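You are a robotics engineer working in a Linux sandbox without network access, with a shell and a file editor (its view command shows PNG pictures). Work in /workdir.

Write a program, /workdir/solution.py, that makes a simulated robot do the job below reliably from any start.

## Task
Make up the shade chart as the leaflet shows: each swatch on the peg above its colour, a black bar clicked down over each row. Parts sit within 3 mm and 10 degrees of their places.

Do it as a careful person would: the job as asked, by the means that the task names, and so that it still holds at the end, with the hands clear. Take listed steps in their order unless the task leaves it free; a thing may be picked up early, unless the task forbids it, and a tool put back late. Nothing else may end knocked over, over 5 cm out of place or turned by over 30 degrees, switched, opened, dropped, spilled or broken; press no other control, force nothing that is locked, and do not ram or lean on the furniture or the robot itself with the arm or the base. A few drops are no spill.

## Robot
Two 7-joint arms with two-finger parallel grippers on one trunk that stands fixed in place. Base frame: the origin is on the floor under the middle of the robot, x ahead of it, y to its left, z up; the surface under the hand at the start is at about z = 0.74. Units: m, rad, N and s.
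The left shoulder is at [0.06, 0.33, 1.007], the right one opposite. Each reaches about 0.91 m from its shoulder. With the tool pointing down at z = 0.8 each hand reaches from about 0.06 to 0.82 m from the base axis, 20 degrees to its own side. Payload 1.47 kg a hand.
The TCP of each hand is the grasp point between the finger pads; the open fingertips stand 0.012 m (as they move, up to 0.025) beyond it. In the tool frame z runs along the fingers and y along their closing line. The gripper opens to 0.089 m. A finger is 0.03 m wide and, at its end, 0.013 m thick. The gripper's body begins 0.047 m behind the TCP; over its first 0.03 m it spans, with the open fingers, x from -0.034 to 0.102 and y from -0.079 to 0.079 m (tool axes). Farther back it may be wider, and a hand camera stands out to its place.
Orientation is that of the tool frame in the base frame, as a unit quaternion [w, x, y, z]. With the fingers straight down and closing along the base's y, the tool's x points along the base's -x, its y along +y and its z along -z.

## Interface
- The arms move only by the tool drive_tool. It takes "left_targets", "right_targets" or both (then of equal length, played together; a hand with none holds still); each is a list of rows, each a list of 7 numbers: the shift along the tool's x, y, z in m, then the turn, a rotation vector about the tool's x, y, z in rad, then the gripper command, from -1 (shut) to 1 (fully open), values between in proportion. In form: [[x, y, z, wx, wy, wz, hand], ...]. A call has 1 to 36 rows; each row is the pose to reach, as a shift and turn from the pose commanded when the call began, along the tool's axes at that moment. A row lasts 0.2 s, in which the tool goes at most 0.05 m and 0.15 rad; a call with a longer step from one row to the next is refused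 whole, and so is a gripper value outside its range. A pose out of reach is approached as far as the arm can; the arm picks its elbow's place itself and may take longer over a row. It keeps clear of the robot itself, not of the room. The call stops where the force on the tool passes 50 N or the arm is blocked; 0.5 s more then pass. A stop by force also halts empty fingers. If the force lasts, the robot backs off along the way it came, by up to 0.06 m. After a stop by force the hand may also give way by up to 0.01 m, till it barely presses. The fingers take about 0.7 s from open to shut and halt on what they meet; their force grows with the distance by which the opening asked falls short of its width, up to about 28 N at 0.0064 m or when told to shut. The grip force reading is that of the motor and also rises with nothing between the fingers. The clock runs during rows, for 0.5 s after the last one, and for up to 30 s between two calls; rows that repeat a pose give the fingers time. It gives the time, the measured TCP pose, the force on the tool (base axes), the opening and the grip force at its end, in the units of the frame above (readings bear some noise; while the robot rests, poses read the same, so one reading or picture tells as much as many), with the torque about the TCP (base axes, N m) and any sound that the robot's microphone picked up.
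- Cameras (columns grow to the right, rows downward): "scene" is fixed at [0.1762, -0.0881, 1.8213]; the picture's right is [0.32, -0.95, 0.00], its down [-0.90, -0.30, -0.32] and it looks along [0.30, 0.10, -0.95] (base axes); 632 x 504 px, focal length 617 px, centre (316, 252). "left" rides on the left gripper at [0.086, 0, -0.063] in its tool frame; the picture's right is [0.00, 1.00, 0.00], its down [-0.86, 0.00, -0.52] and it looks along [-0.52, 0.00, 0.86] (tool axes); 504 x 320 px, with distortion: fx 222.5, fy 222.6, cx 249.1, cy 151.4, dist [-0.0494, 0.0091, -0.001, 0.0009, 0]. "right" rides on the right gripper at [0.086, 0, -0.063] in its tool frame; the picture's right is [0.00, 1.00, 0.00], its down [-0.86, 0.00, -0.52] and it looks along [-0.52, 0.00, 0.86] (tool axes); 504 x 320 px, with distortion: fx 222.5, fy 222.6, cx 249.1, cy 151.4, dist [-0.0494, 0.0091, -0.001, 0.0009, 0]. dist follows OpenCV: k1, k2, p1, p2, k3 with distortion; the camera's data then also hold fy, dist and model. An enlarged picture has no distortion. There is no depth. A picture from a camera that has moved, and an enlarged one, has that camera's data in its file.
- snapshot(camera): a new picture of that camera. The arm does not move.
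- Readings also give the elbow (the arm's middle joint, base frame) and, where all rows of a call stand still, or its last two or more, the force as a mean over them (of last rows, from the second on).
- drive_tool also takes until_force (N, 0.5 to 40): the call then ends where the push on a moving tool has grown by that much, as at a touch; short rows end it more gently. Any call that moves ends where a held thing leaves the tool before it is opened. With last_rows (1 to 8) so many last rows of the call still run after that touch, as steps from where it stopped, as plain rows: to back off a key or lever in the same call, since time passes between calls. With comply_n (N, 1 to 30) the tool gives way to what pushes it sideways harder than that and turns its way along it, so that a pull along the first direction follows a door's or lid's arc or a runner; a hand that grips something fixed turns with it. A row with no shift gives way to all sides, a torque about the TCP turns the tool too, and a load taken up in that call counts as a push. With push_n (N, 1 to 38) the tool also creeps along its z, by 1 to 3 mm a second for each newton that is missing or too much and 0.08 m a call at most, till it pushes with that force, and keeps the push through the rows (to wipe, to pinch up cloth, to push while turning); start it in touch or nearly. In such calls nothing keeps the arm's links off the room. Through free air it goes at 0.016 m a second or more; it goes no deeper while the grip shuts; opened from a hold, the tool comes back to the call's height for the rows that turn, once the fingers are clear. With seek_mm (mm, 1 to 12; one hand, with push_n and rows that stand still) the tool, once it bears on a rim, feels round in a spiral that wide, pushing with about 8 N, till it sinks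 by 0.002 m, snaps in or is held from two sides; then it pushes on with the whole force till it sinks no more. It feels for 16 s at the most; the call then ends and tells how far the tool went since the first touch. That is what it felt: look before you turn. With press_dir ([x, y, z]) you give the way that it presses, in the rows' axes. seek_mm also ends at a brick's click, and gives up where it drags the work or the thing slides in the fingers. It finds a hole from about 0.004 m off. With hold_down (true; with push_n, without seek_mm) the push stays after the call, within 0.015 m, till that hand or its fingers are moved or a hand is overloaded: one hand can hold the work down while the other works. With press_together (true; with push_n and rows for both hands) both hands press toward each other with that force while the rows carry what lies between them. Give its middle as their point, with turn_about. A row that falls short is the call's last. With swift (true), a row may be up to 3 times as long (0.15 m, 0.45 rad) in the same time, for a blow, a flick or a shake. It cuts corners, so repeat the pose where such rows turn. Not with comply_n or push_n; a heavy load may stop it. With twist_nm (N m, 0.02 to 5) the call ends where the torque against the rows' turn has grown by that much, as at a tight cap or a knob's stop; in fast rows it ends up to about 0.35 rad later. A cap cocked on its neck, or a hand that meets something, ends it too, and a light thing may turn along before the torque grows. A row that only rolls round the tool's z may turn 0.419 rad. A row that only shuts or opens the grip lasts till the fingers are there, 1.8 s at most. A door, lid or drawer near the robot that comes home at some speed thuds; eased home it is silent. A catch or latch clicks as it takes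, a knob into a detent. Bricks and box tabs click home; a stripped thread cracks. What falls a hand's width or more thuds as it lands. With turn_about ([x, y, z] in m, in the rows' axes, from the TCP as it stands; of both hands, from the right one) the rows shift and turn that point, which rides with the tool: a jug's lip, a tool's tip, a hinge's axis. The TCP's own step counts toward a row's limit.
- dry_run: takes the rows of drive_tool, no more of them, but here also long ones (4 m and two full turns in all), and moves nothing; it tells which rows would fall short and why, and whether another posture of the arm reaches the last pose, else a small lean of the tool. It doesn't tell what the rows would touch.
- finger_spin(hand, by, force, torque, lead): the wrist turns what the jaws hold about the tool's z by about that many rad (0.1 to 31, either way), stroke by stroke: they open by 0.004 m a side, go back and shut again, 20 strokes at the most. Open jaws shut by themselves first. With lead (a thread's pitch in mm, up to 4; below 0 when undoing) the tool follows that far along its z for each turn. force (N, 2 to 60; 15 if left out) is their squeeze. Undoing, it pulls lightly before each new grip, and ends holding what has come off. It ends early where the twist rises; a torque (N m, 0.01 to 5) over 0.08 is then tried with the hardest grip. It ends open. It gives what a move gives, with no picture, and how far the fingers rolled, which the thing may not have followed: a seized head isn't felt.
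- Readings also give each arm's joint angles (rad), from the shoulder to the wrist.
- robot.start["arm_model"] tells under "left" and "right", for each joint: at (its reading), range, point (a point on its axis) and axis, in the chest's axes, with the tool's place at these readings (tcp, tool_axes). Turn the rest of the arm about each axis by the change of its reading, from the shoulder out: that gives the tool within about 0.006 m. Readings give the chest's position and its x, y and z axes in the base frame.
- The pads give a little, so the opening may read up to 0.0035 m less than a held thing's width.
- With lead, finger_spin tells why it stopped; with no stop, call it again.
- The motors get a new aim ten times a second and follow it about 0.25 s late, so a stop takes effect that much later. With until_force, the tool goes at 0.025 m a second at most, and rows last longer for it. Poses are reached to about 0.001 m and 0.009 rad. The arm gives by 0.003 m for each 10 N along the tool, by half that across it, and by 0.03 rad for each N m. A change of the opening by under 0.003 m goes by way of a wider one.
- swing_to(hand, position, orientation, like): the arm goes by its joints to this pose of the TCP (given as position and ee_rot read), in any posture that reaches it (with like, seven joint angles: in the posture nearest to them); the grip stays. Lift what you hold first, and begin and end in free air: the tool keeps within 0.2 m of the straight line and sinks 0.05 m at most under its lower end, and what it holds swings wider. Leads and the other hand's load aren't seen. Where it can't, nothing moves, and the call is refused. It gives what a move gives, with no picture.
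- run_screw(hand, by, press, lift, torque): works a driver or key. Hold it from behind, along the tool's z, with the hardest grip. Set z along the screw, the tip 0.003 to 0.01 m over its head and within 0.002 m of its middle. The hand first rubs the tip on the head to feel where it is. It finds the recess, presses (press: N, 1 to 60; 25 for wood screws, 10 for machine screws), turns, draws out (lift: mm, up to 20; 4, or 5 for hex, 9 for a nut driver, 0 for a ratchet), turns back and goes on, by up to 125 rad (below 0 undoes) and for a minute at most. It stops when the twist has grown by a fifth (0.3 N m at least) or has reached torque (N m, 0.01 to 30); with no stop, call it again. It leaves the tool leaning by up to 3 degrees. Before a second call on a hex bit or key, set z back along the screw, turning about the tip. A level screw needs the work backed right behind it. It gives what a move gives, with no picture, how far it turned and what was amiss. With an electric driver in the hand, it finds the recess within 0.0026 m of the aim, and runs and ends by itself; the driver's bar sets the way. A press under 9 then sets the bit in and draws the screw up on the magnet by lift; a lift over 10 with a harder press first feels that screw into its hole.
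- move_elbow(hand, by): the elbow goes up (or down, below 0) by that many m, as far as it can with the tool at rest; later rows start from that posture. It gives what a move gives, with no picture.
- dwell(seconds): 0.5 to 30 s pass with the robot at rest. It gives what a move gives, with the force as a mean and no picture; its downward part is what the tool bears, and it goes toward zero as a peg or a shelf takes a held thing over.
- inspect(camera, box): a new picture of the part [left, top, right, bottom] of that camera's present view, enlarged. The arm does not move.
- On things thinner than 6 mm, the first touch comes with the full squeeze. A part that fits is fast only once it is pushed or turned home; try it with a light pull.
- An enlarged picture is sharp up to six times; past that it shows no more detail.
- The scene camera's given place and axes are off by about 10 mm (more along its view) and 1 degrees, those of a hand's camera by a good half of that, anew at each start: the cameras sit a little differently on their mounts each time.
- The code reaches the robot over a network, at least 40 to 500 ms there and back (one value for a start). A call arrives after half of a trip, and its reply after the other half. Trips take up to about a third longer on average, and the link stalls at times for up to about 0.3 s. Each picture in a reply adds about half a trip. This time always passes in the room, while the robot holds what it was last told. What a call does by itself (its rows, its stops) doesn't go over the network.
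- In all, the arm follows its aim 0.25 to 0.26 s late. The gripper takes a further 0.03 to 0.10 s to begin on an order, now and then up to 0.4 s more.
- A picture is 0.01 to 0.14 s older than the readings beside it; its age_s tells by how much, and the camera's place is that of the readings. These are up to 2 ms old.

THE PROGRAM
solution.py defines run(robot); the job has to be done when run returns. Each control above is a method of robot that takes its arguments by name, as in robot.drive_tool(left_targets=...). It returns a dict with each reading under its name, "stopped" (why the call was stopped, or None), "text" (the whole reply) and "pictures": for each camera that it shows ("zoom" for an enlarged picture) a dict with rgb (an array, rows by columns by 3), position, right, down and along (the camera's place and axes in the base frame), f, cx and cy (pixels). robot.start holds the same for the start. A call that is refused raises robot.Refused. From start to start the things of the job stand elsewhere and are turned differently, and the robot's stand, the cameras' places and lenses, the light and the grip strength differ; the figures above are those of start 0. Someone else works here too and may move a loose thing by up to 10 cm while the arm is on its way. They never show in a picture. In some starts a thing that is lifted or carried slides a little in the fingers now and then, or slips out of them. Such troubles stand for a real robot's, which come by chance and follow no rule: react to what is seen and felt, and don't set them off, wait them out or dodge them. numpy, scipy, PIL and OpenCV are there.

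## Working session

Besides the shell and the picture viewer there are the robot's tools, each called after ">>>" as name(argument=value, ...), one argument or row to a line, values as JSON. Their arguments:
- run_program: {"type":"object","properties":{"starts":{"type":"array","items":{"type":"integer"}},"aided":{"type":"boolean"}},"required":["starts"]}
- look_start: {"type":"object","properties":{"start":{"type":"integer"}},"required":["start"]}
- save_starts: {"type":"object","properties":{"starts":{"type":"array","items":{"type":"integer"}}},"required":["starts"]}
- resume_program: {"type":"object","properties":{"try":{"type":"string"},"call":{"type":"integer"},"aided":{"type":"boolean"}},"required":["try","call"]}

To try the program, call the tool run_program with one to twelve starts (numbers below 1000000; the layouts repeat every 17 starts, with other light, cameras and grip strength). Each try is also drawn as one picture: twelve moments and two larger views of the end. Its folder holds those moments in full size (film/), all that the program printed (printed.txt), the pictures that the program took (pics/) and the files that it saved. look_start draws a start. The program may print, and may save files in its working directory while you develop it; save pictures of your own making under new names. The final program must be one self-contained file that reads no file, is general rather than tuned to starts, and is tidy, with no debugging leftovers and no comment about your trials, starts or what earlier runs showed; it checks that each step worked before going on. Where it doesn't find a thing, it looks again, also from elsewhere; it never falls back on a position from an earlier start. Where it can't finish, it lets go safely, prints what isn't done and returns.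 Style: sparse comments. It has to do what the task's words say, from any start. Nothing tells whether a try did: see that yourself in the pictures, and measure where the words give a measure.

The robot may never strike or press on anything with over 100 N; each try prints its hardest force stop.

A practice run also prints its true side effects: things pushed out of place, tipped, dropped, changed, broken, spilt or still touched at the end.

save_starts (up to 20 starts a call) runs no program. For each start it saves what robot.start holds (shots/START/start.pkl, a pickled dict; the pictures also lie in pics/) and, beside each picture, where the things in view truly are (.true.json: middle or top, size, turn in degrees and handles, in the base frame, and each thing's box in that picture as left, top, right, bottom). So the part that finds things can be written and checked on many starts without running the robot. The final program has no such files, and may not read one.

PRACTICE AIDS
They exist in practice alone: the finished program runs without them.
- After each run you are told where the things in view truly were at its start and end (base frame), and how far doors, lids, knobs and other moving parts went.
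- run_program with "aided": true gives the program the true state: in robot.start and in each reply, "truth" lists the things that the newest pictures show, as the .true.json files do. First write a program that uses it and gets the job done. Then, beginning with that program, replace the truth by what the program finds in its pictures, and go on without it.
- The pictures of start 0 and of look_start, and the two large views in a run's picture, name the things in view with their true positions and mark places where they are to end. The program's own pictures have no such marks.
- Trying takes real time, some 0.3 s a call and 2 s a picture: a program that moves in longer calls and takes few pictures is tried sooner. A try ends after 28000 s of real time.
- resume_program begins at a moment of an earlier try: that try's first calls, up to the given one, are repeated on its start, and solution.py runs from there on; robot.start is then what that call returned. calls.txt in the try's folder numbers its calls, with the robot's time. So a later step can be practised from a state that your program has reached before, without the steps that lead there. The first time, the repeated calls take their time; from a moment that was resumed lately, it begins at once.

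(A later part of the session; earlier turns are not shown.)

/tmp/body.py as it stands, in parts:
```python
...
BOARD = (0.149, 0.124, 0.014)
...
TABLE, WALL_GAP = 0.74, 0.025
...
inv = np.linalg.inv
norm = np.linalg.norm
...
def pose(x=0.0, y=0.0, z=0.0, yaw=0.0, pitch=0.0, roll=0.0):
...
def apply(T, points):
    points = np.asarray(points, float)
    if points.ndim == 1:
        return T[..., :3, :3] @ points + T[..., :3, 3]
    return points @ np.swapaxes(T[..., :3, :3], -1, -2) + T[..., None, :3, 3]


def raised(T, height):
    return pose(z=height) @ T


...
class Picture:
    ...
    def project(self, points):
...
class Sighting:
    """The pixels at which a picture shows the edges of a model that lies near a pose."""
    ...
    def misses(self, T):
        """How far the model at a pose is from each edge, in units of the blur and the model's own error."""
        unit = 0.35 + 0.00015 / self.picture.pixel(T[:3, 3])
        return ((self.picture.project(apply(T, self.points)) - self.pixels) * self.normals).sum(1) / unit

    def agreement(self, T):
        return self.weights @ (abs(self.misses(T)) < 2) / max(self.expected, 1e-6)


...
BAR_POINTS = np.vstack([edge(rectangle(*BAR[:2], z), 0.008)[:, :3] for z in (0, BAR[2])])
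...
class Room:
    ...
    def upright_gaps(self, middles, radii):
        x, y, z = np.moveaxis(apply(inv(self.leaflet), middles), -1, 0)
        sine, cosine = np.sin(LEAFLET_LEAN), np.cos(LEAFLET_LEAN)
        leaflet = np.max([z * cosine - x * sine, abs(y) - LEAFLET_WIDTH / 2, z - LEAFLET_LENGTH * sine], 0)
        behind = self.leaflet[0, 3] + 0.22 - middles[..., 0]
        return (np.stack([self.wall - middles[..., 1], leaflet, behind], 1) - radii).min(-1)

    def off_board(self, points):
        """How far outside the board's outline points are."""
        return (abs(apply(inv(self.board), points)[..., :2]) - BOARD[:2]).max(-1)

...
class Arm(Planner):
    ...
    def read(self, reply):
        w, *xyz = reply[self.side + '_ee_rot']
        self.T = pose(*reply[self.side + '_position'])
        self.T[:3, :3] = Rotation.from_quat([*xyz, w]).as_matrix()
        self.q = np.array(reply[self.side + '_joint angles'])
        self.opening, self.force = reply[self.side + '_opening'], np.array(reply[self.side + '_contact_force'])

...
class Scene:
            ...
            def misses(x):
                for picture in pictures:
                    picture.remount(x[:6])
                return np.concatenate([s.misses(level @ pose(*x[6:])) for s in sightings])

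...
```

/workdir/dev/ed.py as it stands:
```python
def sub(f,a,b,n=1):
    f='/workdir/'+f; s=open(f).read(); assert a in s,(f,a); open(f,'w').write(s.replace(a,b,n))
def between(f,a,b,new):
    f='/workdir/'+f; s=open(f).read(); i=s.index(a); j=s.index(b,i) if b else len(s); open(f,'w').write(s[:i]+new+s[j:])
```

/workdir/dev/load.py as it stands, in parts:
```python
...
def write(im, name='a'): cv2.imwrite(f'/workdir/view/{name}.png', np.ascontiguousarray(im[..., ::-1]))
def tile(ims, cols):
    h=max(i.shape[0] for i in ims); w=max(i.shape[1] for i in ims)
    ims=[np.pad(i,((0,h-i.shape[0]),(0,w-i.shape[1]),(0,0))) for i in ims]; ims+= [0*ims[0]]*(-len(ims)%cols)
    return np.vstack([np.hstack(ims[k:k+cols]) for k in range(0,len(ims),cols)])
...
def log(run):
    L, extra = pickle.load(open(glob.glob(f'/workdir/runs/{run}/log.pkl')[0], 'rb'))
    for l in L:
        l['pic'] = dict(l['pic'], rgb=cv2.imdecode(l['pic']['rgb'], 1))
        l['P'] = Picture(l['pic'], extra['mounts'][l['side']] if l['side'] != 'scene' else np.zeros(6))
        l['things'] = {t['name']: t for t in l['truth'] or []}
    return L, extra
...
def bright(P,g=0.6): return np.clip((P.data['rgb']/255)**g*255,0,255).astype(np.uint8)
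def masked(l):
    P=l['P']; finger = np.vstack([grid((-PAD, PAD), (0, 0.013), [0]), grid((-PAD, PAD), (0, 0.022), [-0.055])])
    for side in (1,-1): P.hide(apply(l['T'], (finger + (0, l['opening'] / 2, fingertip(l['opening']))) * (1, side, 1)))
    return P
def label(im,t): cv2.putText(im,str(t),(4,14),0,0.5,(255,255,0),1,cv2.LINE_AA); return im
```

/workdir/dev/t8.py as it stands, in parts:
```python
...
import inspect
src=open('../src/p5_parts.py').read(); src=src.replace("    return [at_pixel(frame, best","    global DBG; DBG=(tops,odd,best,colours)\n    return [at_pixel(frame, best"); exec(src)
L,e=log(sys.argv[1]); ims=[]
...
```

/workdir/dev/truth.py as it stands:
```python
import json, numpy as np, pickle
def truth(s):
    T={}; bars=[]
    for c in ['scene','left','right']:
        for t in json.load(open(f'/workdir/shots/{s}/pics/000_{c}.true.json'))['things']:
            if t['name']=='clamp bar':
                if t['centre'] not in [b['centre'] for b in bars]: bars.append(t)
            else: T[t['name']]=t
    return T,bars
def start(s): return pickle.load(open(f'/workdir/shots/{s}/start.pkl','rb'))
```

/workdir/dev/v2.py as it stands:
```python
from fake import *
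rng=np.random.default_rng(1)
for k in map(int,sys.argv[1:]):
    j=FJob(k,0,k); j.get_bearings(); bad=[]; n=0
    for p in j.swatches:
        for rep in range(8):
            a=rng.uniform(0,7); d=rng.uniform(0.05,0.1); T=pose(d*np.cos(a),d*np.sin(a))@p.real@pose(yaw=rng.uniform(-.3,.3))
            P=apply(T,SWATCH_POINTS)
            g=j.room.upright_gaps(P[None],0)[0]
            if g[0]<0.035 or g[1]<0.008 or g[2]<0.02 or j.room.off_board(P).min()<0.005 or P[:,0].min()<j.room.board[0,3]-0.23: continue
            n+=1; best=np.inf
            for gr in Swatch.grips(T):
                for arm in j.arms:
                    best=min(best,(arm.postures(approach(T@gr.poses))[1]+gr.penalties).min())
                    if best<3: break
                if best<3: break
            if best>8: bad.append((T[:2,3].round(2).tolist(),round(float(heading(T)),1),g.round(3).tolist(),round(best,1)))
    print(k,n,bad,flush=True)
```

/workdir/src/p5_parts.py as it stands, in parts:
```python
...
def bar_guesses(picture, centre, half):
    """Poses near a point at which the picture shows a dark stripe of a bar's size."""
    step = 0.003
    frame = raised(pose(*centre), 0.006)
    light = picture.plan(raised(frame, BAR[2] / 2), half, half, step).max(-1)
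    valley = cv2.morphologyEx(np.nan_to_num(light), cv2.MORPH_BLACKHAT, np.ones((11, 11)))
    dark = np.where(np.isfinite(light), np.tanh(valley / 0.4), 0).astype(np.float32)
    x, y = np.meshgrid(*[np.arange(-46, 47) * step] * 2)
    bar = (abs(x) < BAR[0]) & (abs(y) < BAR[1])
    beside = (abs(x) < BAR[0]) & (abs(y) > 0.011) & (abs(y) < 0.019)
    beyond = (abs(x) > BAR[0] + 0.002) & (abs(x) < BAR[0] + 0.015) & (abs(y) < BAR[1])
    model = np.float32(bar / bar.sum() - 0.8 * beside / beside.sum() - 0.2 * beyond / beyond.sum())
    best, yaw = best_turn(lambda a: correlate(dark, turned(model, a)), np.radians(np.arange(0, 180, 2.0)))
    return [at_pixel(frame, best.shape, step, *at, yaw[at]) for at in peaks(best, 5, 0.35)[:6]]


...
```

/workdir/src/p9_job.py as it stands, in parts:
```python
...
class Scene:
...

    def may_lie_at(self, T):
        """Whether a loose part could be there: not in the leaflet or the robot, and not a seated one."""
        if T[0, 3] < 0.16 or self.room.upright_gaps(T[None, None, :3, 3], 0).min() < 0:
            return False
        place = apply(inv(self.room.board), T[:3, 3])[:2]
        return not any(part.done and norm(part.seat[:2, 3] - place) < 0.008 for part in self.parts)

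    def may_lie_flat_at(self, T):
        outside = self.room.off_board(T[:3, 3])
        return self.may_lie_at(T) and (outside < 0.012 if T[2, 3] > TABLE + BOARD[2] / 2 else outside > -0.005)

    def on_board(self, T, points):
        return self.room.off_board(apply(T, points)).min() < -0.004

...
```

```bash
cd /workdir; grep -c leant runs/025*/debug.txt | tr '\n' ' '; grep -h "NOTE\|POSTURE\|REFUSED" runs/025*/debug.txt | grep -v "heard: snap" | cut -c1-230; echo; grep -v "match<review" runs/025_start21/debug.txt | grep -A26 "=== bar 3 effort 0" | cut -c1-180; echo; grep -v "match<review" runs/025_start33/debug.txt | grep -A42 "=== bar 3 effort 0" | cut -c1-180;  grep -v "match<review" runs/025_start30/debug.txt | grep -A24 "=== swatch 8 effort 0" | cut -c1-180
```

```text
runs/025_start18/debug.txt:0 runs/025_start20/debug.txt:0 runs/025_start21/debug.txt:0 runs/025_start23/debug.txt:0 runs/025_start29/debug.txt:0 runs/025_start30/debug.txt:0 runs/025_start32/debug.txt:0 runs/025_start33/debug.txt:0 [253 p61] POSTURE [-0.88 -0.03  0.8   2.35  0.59  0.95 -0.22] [-0.48, -0.024, 0.396, 2.347, 0.576, 0.944, -0.211]
[267 p63] NOTE swing_to ['swing', 'travel', 'go'] ['stopped (left hand): the held thing left the tool; the commanded pose is now the measured one'] stopped (left hand): the held thing left the tool; the commanded pose is now the m
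[267 p63] POSTURE [ 0.9   0.84 -0.42  1.21  0.33  1.16 -2.65] [0.695, 0.688, -0.454, 1.494, 0.319, 1.049, -1.281]
[594 p137] NOTE swing_to ['swing', 'travel', 'go'] ['stopped (right hand): the held thing left the tool; the commanded pose is now the measured one'] stopped (right hand): the held thing left the tool; the commanded pose is now th
[594 p137] POSTURE [ 0.18  0.54  0.62  1.72 -0.37  1.   -0.65] [-0.948, 0.407, 0.864, 2.087, -0.407, 0.824, 0.456]
[333 p68] NOTE swing_to ['swing', 'travel', 'go'] ['stopped (left hand): the held thing left the tool; the commanded pose is now the measured one'] stopped (left hand): the held thing left the tool; the commanded pose is now the m
[333 p68] POSTURE [ 1.18  0.69 -0.49  1.49  0.35  1.05 -2.53] [1.042, 0.679, -0.646, 1.614, 0.452, 1.035, -1.009]
[285 p67] NOTE drive_tool ['slide', 'descend', 'put_on'] ['stopped in row 1 (left hand): the held thing left the tool; the commanded pose is now the measured one'] stopped in row 1 (left hand): the held thing left the tool; the co

[613 p138] === bar 3 effort 0 t=1069.0
[613 p138] survey leads []
[616 p139]   fit follow_board<look_at_board q 0.96 shift [-0.6 -0.4  0. ] [ 0.  0. -0.] true shade d [-0.1  0.8  0. ] yaw -0.1 tilt 0
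[624 p143] review
[627 p144]   fit follow_board<look_at_board q 0.98 shift [-0.  1.  0.] [0.  0.  0.1] true shade d [-0.1 -0.2  0. ] yaw -0.3 tilt 0
[628 p145] surveyed bar 3:[ 0.597 -0.208  0.743]
[628 p145] --- done False
[628 p145] === bar 3 effort 1 t=1118.9
[628 p145] handle bar 3 to_seat True at [ 0.5968 -0.2076  0.7434] up [0.0018 0.0005 1.    ]
[628 p145] chose right seat least penalty 14.8
[631 p146]   fit fit_bar<match q 0.41 shift [-1.1 -0.1 -0.9] [-0.  -0.2  0.1] true clamp d [ 52.6 127.6  23.5] yaw 89.9 tilt 0
[631 p146] TROUBLE in pick_up Lost it no longer lies as it did
[631 p146] let_go
[631 p146] --- done False
[631 p146] === bar 3 effort 4 t=1133.5
[631 p146] survey leads [array([ 0.5968, -0.2076])]
[633 p147]   fit follow_board<look_at_board q 0.95 shift [ 0.3 -0.7  0. ] [ 0.   0.  -0.2] true shade d [-0.4  0.5  0. ] yaw -0.1 tilt 0
[641 p151]   fit fit_bar<find_bars q 0.59 shift [ 0.3  0.7 -1.1] [-0.1  0.1  0.5] true clamp d [ 0.4 -0.   0.6] yaw -0.2 tilt 0
[641 p151] review
[644 p152]   fit follow_board<look_at_board q 0.98 shift [-0.5  0.9  0. ] [0.  0.  0.2] true shade d [ 0.  -0.4  0. ] yaw -0.3 tilt 0
[645 p153] surveyed bar 3:[ 0.678 -0.435  0.739]
[645 p153] --- done False
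[645 p153] === bar 3 effort 5 t=1173.0
[645 p153] handle bar 3 to_seat True at [ 0.6784 -0.435   0.7389] up [-0.0024 -0.0022  1.    ]
[645 p153] chose right seat least penalty 0.0
[648 p154]   fit fit_bar<match q 0.58 shift [-2.6  0.4  1.9] [ 0.  -0.3 -0.2] true clamp d [ 3.  -0.4 -1.3] yaw 0.0 tilt 0
[653 p154]   descend pick_up to 0.2 F [-0.3 -0.3  0.3] off [-0.4  1. ] heard: snap

[562 p128] === bar 3 effort 0 t=831.4
[562 p128] survey leads []
[565 p129]   fit follow_board<look_at_board q 0.96 shift [ 1.6 -0.3  0. ] [0.  0.  0.2] true shade d [-1.3  0.3  0. ] yaw -0.0 tilt 0
[573 p133]   fit fit_bar<find_bars q 0.61 shift [ 0.4 -0.1 -1.3] [ 0.2  0.  -0.2] true clamp d [-1.2 -0.1  0.8] yaw -0.6 tilt 0
[573 p133] review
[577 p134]   fit follow_board<look_at_board q 0.99 shift [-1.7  0.2  0. ] [ 0.   0.  -0.2] true shade d [0.4 0.2 0. ] yaw 0.2 tilt 0
[578 p135] surveyed bar 3:[ 0.482 -0.381  0.739]
[578 p135] --- done False
[578 p135] === bar 3 effort 1 t=877.4
[578 p135] handle bar 3 to_seat True at [ 0.4822 -0.3808  0.7387] up [-0.0004  0.0043  1.    ]
[578 p135] chose right seat least penalty 0.0
[581 p136]   fit fit_bar<match q 0.57 shift [2.5 0.2 1.2] [-0.   0.2 -0.1] true clamp d [-3.7 -0.3 -0.4] yaw -0.4 tilt 0
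[584 p136]   descend pick_up to 8.7 F [ 0.5 -0.1  0.5] off [-0.6  0.5] heard: snap
[584 p136] TROUBLE in pick_up Trouble something is in the way of the fingers
[584 p136] let_go
[584 p136] --- done False
[584 p136] === bar 3 effort 4 t=893.2
[584 p136] survey leads [array([ 0.4822, -0.3808])]
[589 p137]   fit follow_board<look_at_board q 0.96 shift [ 1.7 -0.   0. ] [0.  0.  0.1] true shade d [-1.3  0.2  0. ] yaw 0.0 tilt 0
[597 p141]   fit fit_bar<find_bars q 0.59 shift [-0.3  1.2 -1. ] [ 0.2 -0.1 -0.1] true clamp d [-1.1  0.2  0.5] yaw -0.6 tilt 0
[597 p141] review
[600 p142]   fit follow_board<look_at_board q 0.99 shift [-1.9  0.   0. ] [ 0.   0.  -0.1] true shade d [0.6 0.2 0. ] yaw 0.2 tilt 0
[601 p143] surveyed bar 3:[ 0.482 -0.381  0.739]
[601 p143] --- done False
[601 p143] === bar 3 effort 5 t=929.3
[601 p143] handle bar 3 to_seat True at [ 0.4821 -0.3812  0.739 ] up [0.0026 0.0038 1.    ]
[601 p143] chose right seat least penalty 0.0
[604 p144]   fit fit_bar<match q 0.58 shift [-0.6  0.4 -0.3] [-0.   0.2 -0. ] true clamp d [-0.5 -0.3  0.8] yaw -0.6 tilt 0
[609 p144]   descend pick_up to 0.1 F [ 0.2  0.1 -0.6] off [-0.9  0.2] heard: snap
[610 p144] picked right seat opening 0.0138 held [-40.7   0.   26.9] lean 0 cam side -1.0
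[610 p144] put_on
[610 p144] hover_over_seat
[616 p145]   fit follow_board<board_stays q 0.95 shift [1.5 0.5 0. ] [0.  0.  0.1] true shade d [-0.9 -0.4  0. ] yaw 0.1 tilt 0
[617 p145]   descend hover_over_seat to 20.4 F [-0.8  0.2 -0.8] off [ 0.1 -0.8] 
[618 p146]   fit follow_board<board_stays q 0.73 shift [0.2 0.1 0. ] [0. 0. 0.] true shade d [-1.1 -0.5  0. ] yaw 0.0 tilt 0
[618 p146]   fit follow_board<board_stays q 0.73 shift [3.5 0.4 0. ] [ 0.  0. -0.] true shade d [-1.1 -0.5  0. ] yaw 0.0 tilt 0
[619 p147]   fit measure_hold<hover_over_seat q 0.99 shift [-0.6  0.5 -0.7] [ 0.   0.9 -0.2] true clamp d [ 0.2 -0.3 -0.9] yaw 0.6 tilt 3
[626 p147] NOTE drive_tool ['slide', 'descend', 'put_on'] ['heard: snap'] 
[626 p147]   descend put_on to 0.2 F [ 1.1  2.3 -3.2] off [-0.5 -0.1] heard: snap
[631 p148]   fit fit_bar<match q 0.64 shift [-0.3 -0.1 -0.5] [0.  0.3 0.1] true clamp d [-0.2  1.2  1.4] yaw -0.0 tilt 0
[631 p148] click_down
[632 p149]   fit follow_board<board_stays q 0.98 shift [-0.2 -0.1  0. ] [ 0.  0. -0.] true shade d [-0.9 -0.4  0. ] yaw 0.0 tilt 0
[640 p149]   descend click_down to 0.2 F [-0.3 -0.8  2.3] off [ 0.4 -0.5] heard: snap
[247 p54] === swatch 8 effort 0 t=364.0
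[247 p54] handle swatch 8 to_seat True at [0.8976 0.2564 0.74  ] up [0. 0. 1.]
[247 p54] chose left shift least penalty 7.0
[250 p55]   fit match<pick_up q 0.85 shift [-1.  -0.2 -0.5] [-0.1 -0.3  1. ] true pink d [ 0.6 -0.6  0.6] yaw -0.4 tilt 0
[255 p55]   descend pick_up to -0.7 F [0.  1.  0.4] off [ 0.2 -0.8] 
[256 p55] TROUBLE in pick_up Lost the fingers closed to 0.000 m
[256 p55] let_go
[259 p55] --- done False
[259 p55] === swatch 8 effort 3 t=382.3
[259 p55] survey leads [array([0.9055, 0.2791])]
[259 p55] review
[262 p56]   fit follow_board<look_at_board q 1.00 shift [-1.1 -0.4  0. ] [0.  0.  0.1] true shade d [-0.1 -0.9  0. ] yaw 0.1 tilt 0
[274 p63] surveyed swatch 8:[0.973 0.255 0.74 ] swatch 9:[0.474 0.23  0.74 ] swatch 10:[0.798 0.302 0.74 ] swatch 11:[0.8   0.208 0.74 ] swatch 12:[0.716 0.237 0.74 ]
[274 p63] --- done False
[274 p63] === swatch 8 effort 4 t=409.0
[274 p63] handle swatch 8 to_seat True at [0.9728 0.2547 0.74  ] up [0. 0. 1.]
[284 p66]   fit examine<handle q 0.74 shift [ 0.1 -1.2  0.9] [-1.8 -3.2  3. ] true pink d [0.2 1.2 0.4] yaw -0.4 tilt 0
[284 p66]   fit examine<handle q 0.73 shift [ 0. -0.  0.] [-0.2 -0.1 -0. ] true pink d [0.1 1.2 0.4] yaw -0.4 tilt 0
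[284 p66] examined swatch 8 at [0.9723 0.2558 0.741 ] up [ 0.0562 -0.0366  0.9978] done False true pink d [0.1 1.2 0.4] yaw -0.4 tilt 0
[284 p66] chose left seat least penalty 0.2
[286 p66] TROUBLE in pick_up NoWay the left arm cannot get there
[286 p66] let_go
[286 p66] --- done False
[286 p66] === swatch 8 effort 7 t=424.5
[286 p66] survey leads [array([0.9728, 0.2547])]
```

View /workdir/runs/025_start30/film.png

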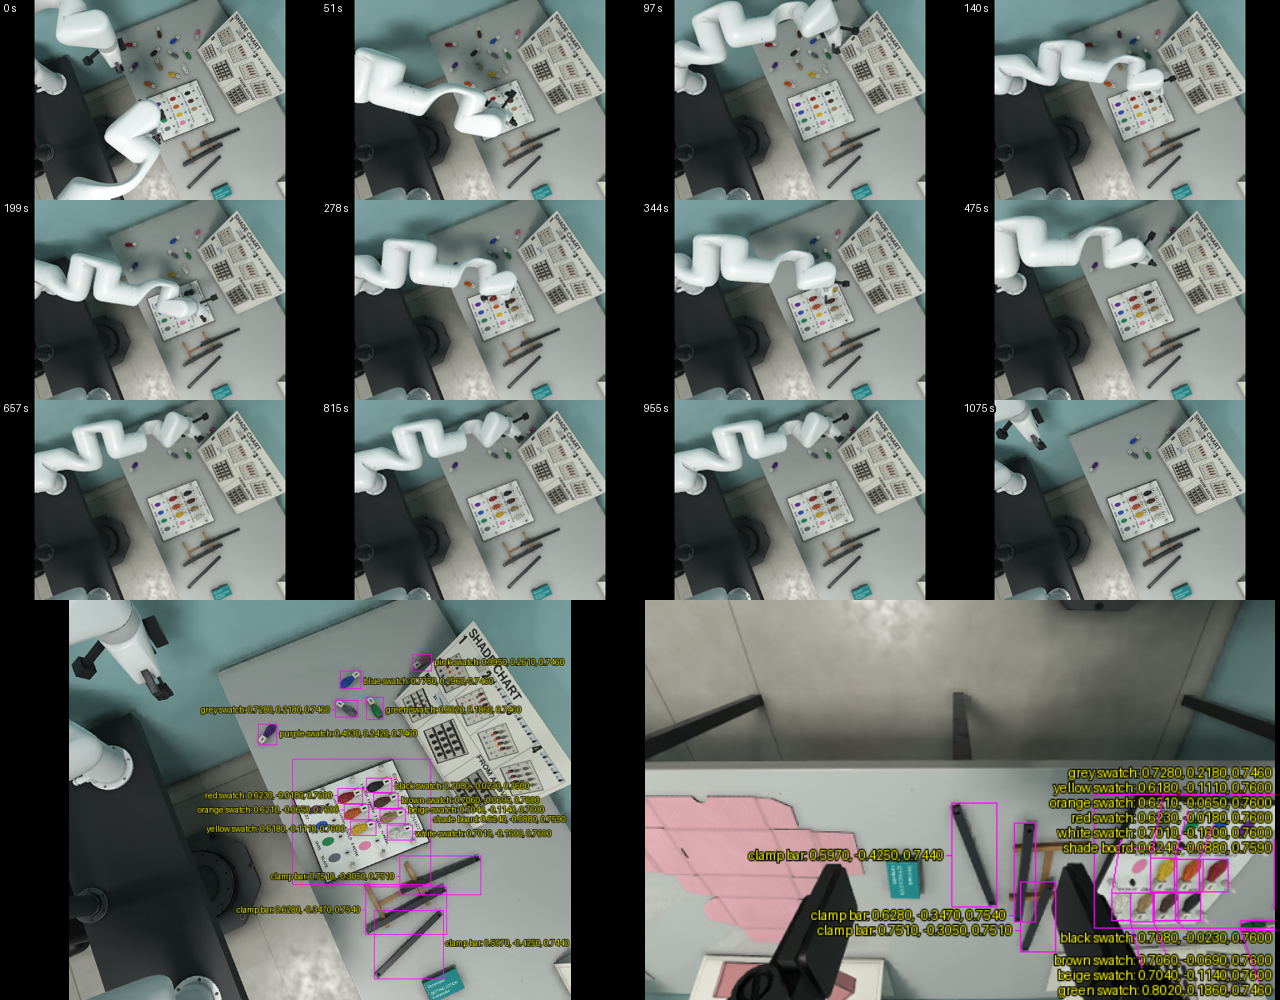

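```bash
cd /workdir/dev; export OPENBLAS_NUM_THREADS=1; cat > w2.py <<'E'
exec(open('load.py').read())
ims=[]
for run,ks in (('025_start21',(140,141,142,143,154)),('025_start33',(130,131,132,133,136))):
    L,e=log(run)
    for k in ks:
        P=masked(L[k]); bars=[t for t in L[k]['truth'] if t['name']=='clamp bar' and t['centre'][2]<0.76]
        if not bars: print(k,'none'); continue
        b=bars[0]; T=pose(*b['centre'],np.radians(b['yaw']))@pose(z=-0.0045)
        s=Sighting(P,bar_model,T,0.0012)
        im=bright(P,0.6); uv=P.project(apply(T,BAR_POINTS)); lo=np.maximum(uv.min(0)-15,0).astype(int); hi=(uv.max(0)+15).astype(int)
        z=4 if (hi-lo).max()<200 else 2
        big=cv2.resize(im,None,fx=z,fy=z,interpolation=cv2.INTER_CUBIC)
        for u,m in zip(s.pixels,s.misses(T)): cv2.circle(big,tuple((((u+.5)*z-.5)*16).astype(int)),24,(0,255,0) if abs(m)<2 else (255,0,0),-1,cv2.LINE_AA,4)
        ims.append(label(big[lo[1]*z:hi[1]*z,lo[0]*z:hi[0]*z][:600,:640].copy(),f'{k} {s.agreement(T):.2f}'))
write(tile(ims,4))
E
python w2.py
```

```text
(no output)
```

View /workdir/view/a.png

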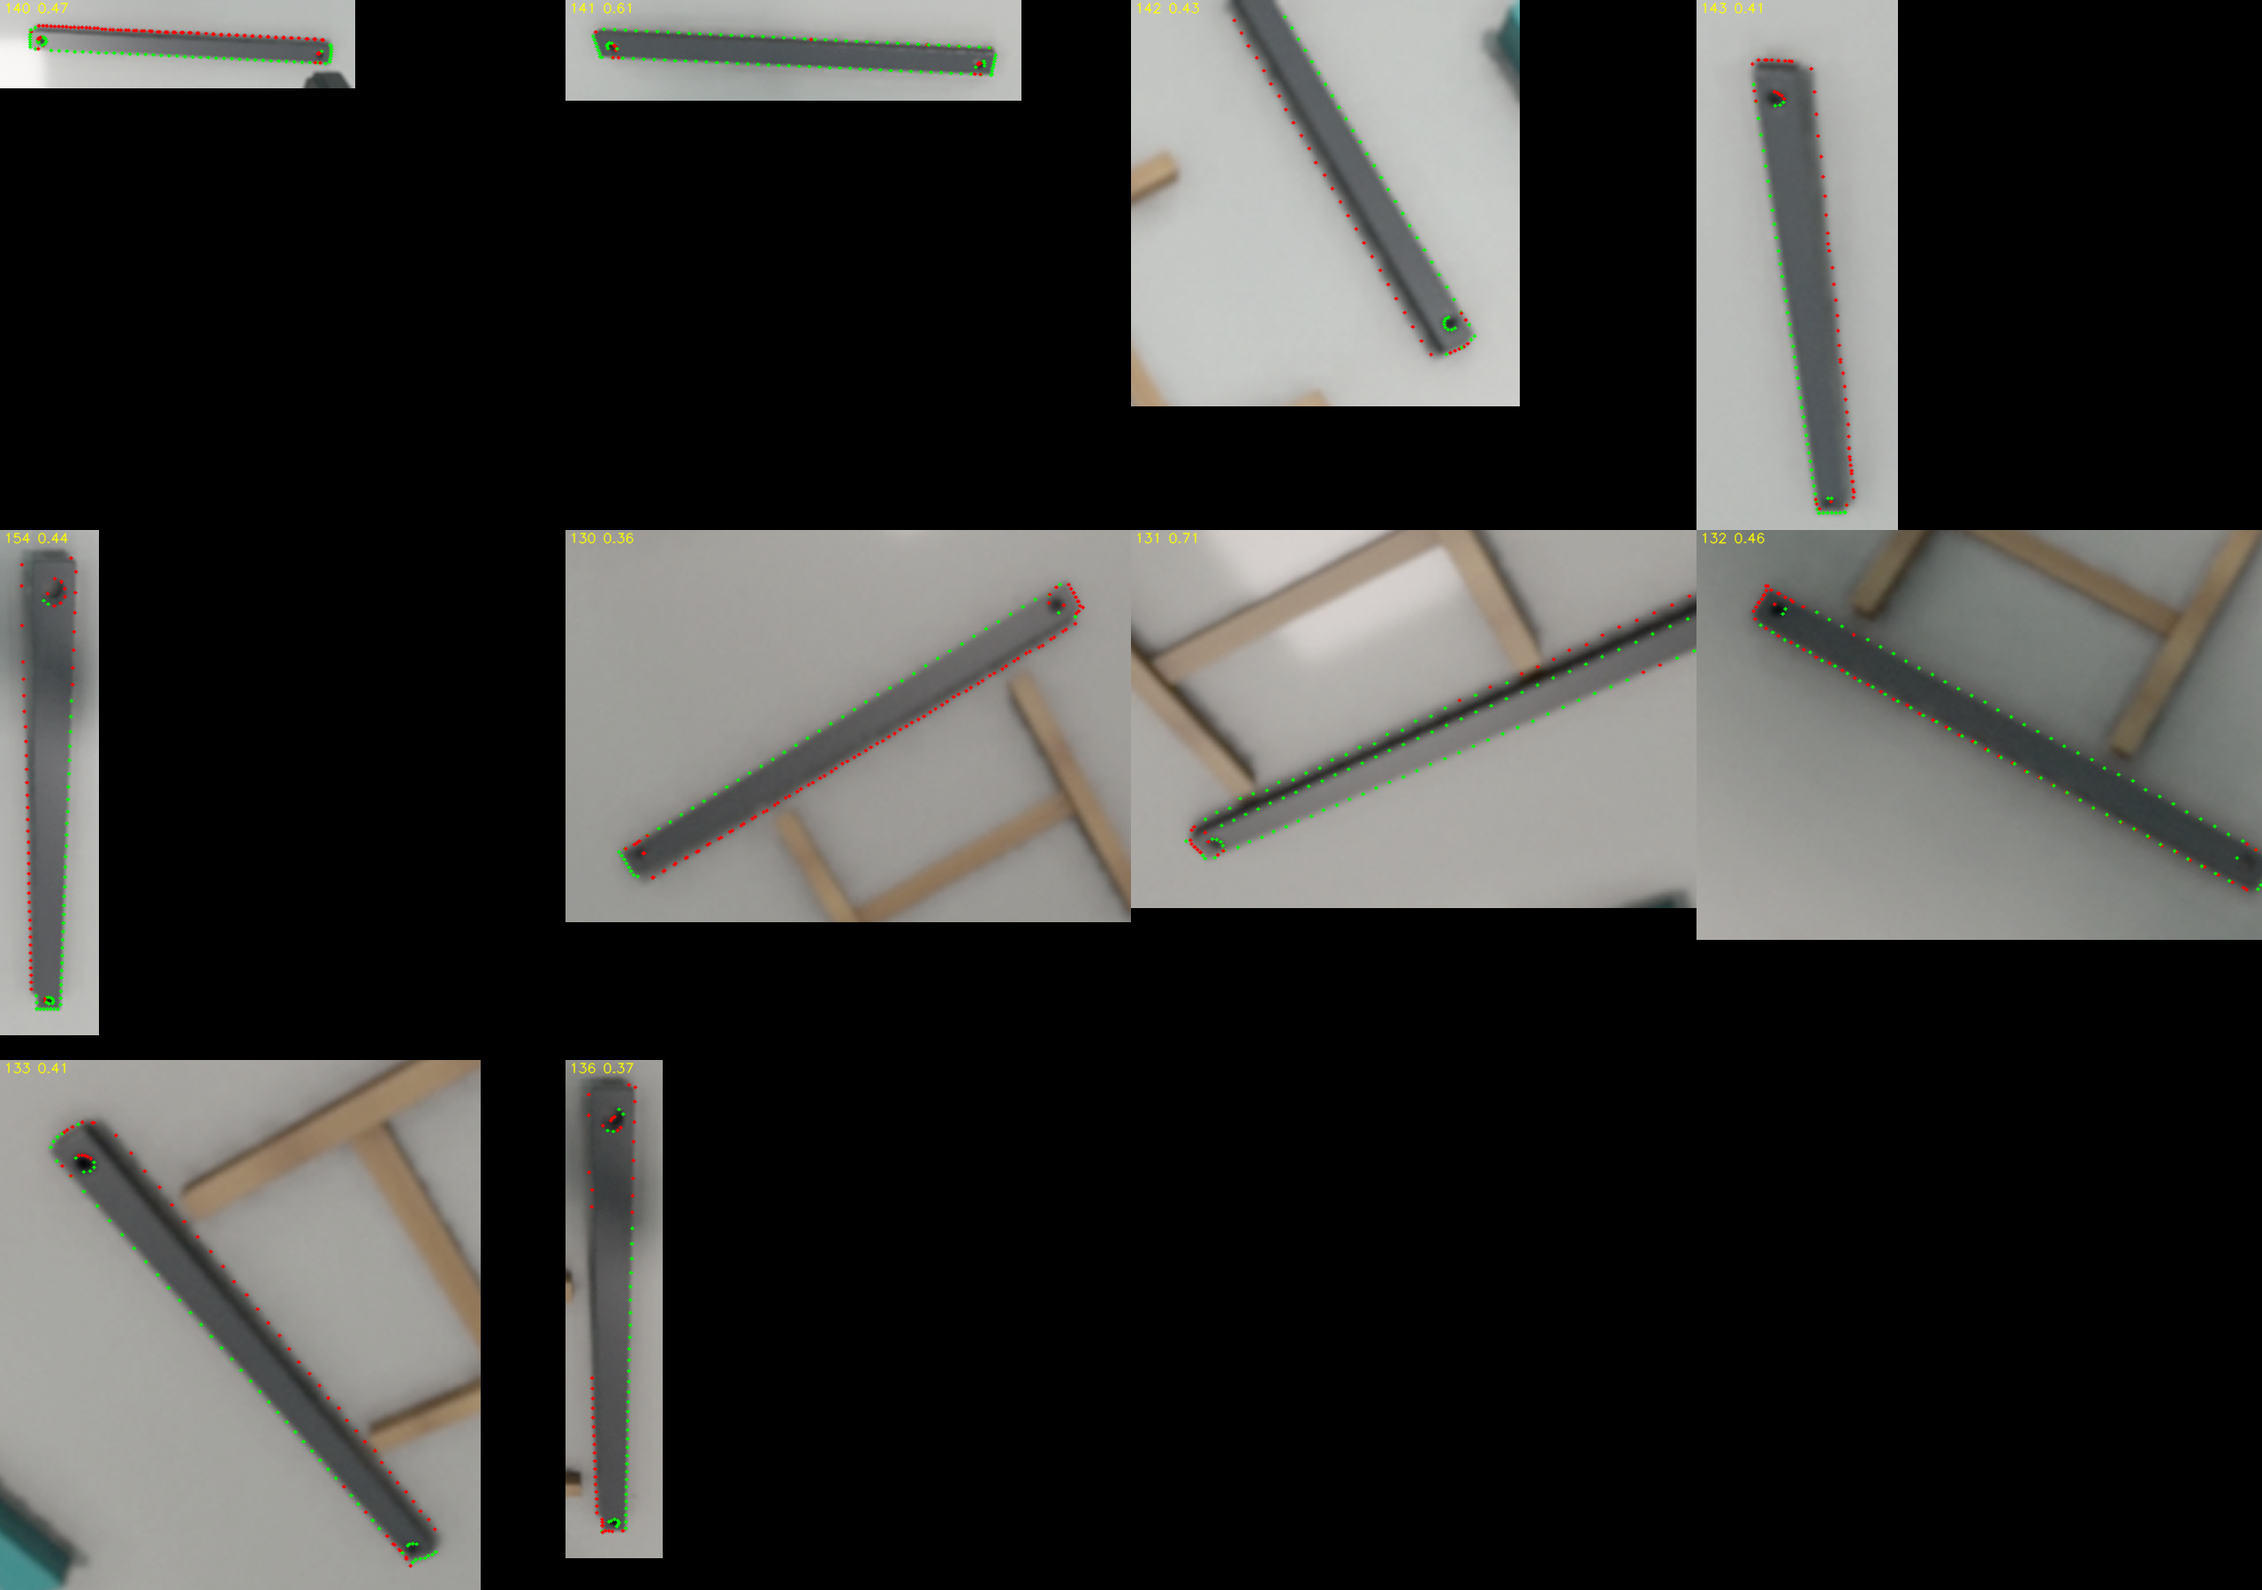

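```bash
cd /workdir; export OPENBLAS_NUM_THREADS=1; python - <<'E'
import sys; sys.path.insert(0,'dev')
from ed import *
f='src/p9_job.py'
between(f,"    def may_lie_at","    def on_board",'''    def may_lie_at(self, T):
        """Whether a loose part could be there: not in the robot, the leaflet or the board, and not a seated one."""
        if T[0, 3] < 0.16 or self.room.upright_gaps(T[None, None, :3, 3], 0).min() < 0:
            return False
        if T[2, 3] < TABLE + BOARD[2] / 2 and self.room.off_board(T[:3, 3]) < 0.005:
            return False
        place = apply(inv(self.room.board), T[:3, 3])[:2]
        return not any(part.done and norm(part.seat[:2, 3] - place) < 0.008 for part in self.parts)

    def may_lie_flat_at(self, T):
        return self.may_lie_at(T) and (T[2, 3] < TABLE + BOARD[2] / 2 or self.room.off_board(T[:3, 3]) < 0.012)

''')
sub('src/p5_parts.py',"frame = raised(pose(*centre), 0.006)","frame = raised(pose(*centre), 0.008)")
E
cd dev; (python v2.py 0 1 2 3 4 5 6 7 8 > /tmp/f1.txt 2>&1 &); python v2.py 9 10 11 12 13 14 15 16 > /tmp/f2.txt 2>&1; sleep 20; cat /tmp/f1.txt /tmp/f2.txt
```

```text
0 84 []
1 71 []
2 82 []
3 89 []
4 79 []
5 75 []
6 69 [([0.89, 0.2], -0.1, [0.334, 0.023, 0.128], inf)]
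7 76 []
8 77 [([0.97, 0.24], -2.4, [0.229, 0.096, 0.109], inf), ([0.93, 0.27], -2.4, [0.198, 0.122, 0.144], inf), ([0.98, 0.28], -2.3, [0.187, 0.134, 0.108], inf), ([0.97, 0.26], -2.3, [0.206, 0.115, 0.11], inf), ([0.95, 0.41], 2.8, [0.094, 0.251, 0.118], inf)]
9 84 [([1.0, 0.34], 0.6, [0.146, 0.049, 0.147], inf), ([0.97, 0.4], 0.2, [0.095, 0.116, 0.17], inf), ([0.99, 0.35], 0.3, [0.143, 0.066, 0.15], inf), ([1.02, 0.36], 0.6, [0.125, 0.069, 0.122], inf), ([1.03, 0.29], 0.2, [0.197, 0.015, 0.116], inf)]
10 86 [([0.95, 0.4], 1.6, [0.151, 0.136, 0.156], inf), ([1.01, 0.31], 1.9, [0.233, 0.054, 0.085], inf), ([0.97, 0.36], 1.6, [0.185, 0.101, 0.137], inf)]
11 83 []
12 77 []
13 83 [([0.96, 0.26], -2.4, [0.204, 0.048, 0.105], inf), ([0.96, 0.25], -2.0, [0.202, 0.039, 0.122], inf)]
14 66 []
15 90 []
16 86 []
```

```bash
cd /workdir; awk 'length>120 {print FILENAME":"FNR": "$0}' src/p*.py
```

```text
src/p2_board.py:17:     """The poses within a reach and a turn of a pose at which the picture looks most like the board, with their scores."""
src/p2_board.py:32:     return max((fit([picture], model, loose(T), doubt, 0.003) for T, _ in board_guesses(picture, near, reach, turn)), key=score)
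src/p3_fit.py:15:     return [(half_x, -half_y, z), (half_x, half_y, z), (-half_x, half_y, z), (-half_x, -half_y, z), (half_x, -half_y, z)]
src/p3_fit.py:55:         scores = np.mean([edge_score(p, model(apply(inv(poses[0]), p.origin)), poses, gap * 0.7 ** k) for p in pictures], 0)
src/p3_fit.py:83:         along = picture.project(apply(T, self.points + 1e-4 * np.cross(shape[found, 3:6], apply(inv(T), picture.origin) - self.points)))
src/p5_parts.py:7: TAB_FACES = [np.vstack([edge(rectangle(*TAB[:2], z), 0.002), edge(rectangle(*SLOT, z), 0.0013, ANY, 1.5)]) for z in (0, TAB[2])]
src/p5_parts.py:32:     sides = [tab & side for side in (along & (x > SLOT[0]), along & (x < -SLOT[0]), across & (y > SLOT[1]), across & (y < -SLOT[1]))]
src/p5_parts.py:58:     return np.nanmedian([np.median(p.sample(apply(board, inside)), 1) - np.median(p.sample(apply(board, beside)), 1) for p in pictures], 0)
src/p5_parts.py:73:     """The best fit to a tab at this place, with the tuft at either end; the swatch is taken to lie flat if that fits."""
src/p5z_grips.py:4: BOARD_POINTS = np.vstack([edge(rectangle(*BOARD[:2], 0), 0.008)[:, :3], *(peg + box(0.004, 0.002, PEG_TOP) for peg in PEGS),
src/p5z_grips.py:55:         x, yaw, lean, depth = grid((0, -0.034), np.radians(np.arange(0, 360, 15)), (-0.25, 0, 0.4, 0.8, 1.15), (0.004, 0.001)).T
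src/p5z_grips.py:66:         x, yaw, lean, clearance = grid((-0.04, -0.057, -0.075, -0.095), (0, np.pi), (-0.2, 0, 0.25, 0.5, 0.8), (0.0015, 0.004)).T
src/p6_body.py:11:                     + [(0.086, 0, -0.065, 0.024), (0.05, 0, -0.075, 0.025)] + [(0, 0, z, 0.05) for z in (-0.15, -0.205, -0.26)])
src/p6_body.py:80:         links = [shoulder - (0, 0, 0.16), shoulder - (0, 0, 0.08), shoulder, (shoulder + points[:, 2]) / 2, points[:, 2],
src/p7_plan.py:54:         return np.where(clear, norm(np.diff(path, axis=1) * (1, 1, 2), axis=-1).sum(1) + 0.05 * norm(ends - starts, axis=1), np.inf)
src/p8_arm.py:52:         self.command(self.robot.drive_tool, self.aim, **{self.side + '_targets': [[0.0] * 6 + [2 * self.width / FULL_OPEN - 1]]})
src/p8_arm.py:140:             picture = Picture(self.robot.inspect(camera=self.side, box=self.window(points))['pictures']['zoom'], self.mount)
src/p9_job.py:58:         self.room = Room(min(find_wall(pictures, board), 0.5) - 0.02, board, find_leaflet(pictures, board) @ pose(-0.02))
src/p9_job.py:69:         return max((guess for picture in pictures for guess in board_guesses(picture, ahead, 0.35, np.pi)), key=score)[0]
src/p9_job.py:160:         beside = [(x - 0.11, near), (x + 0.05, near), (x + 0.21, near), (x + 0.21, far), (x + 0.05, far), (x - 0.11, far)]
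src/p9_job.py:175:                 found = distinct(found + find_swatches(picture, centre + (0, 0, level), 0.17, self.may_lie_flat_at), same_tab)
src/p9_job.py:188:         """The bars are all alike; one that has fallen on the board is taken first, else the one that lies most freely."""
src/p9_job.py:255:         swatch.T, _ = fit(pictures, swatch_model, loose(face_up(pictures, T)), (0.001, 0.001, 0.001, 0.02, 0.05, 0.05), 0.001)
src/p9_job.py:260:         """How the part sits between the fingers. One view tells little of depth, so that is kept unless nothing fits."""
src/p9_job.py:303:         strays = (p for p in self.parts if p is not wanted and not p.done and p.T is not None and self.on_board(p.T, p.points))
src/p9_job.py:379:         part.attitude = {'seat': pose(), 'turn': self.TOPPLING @ arm.held, 'shift': pose(yaw=-heading(T)) @ T}[grips.use]
```

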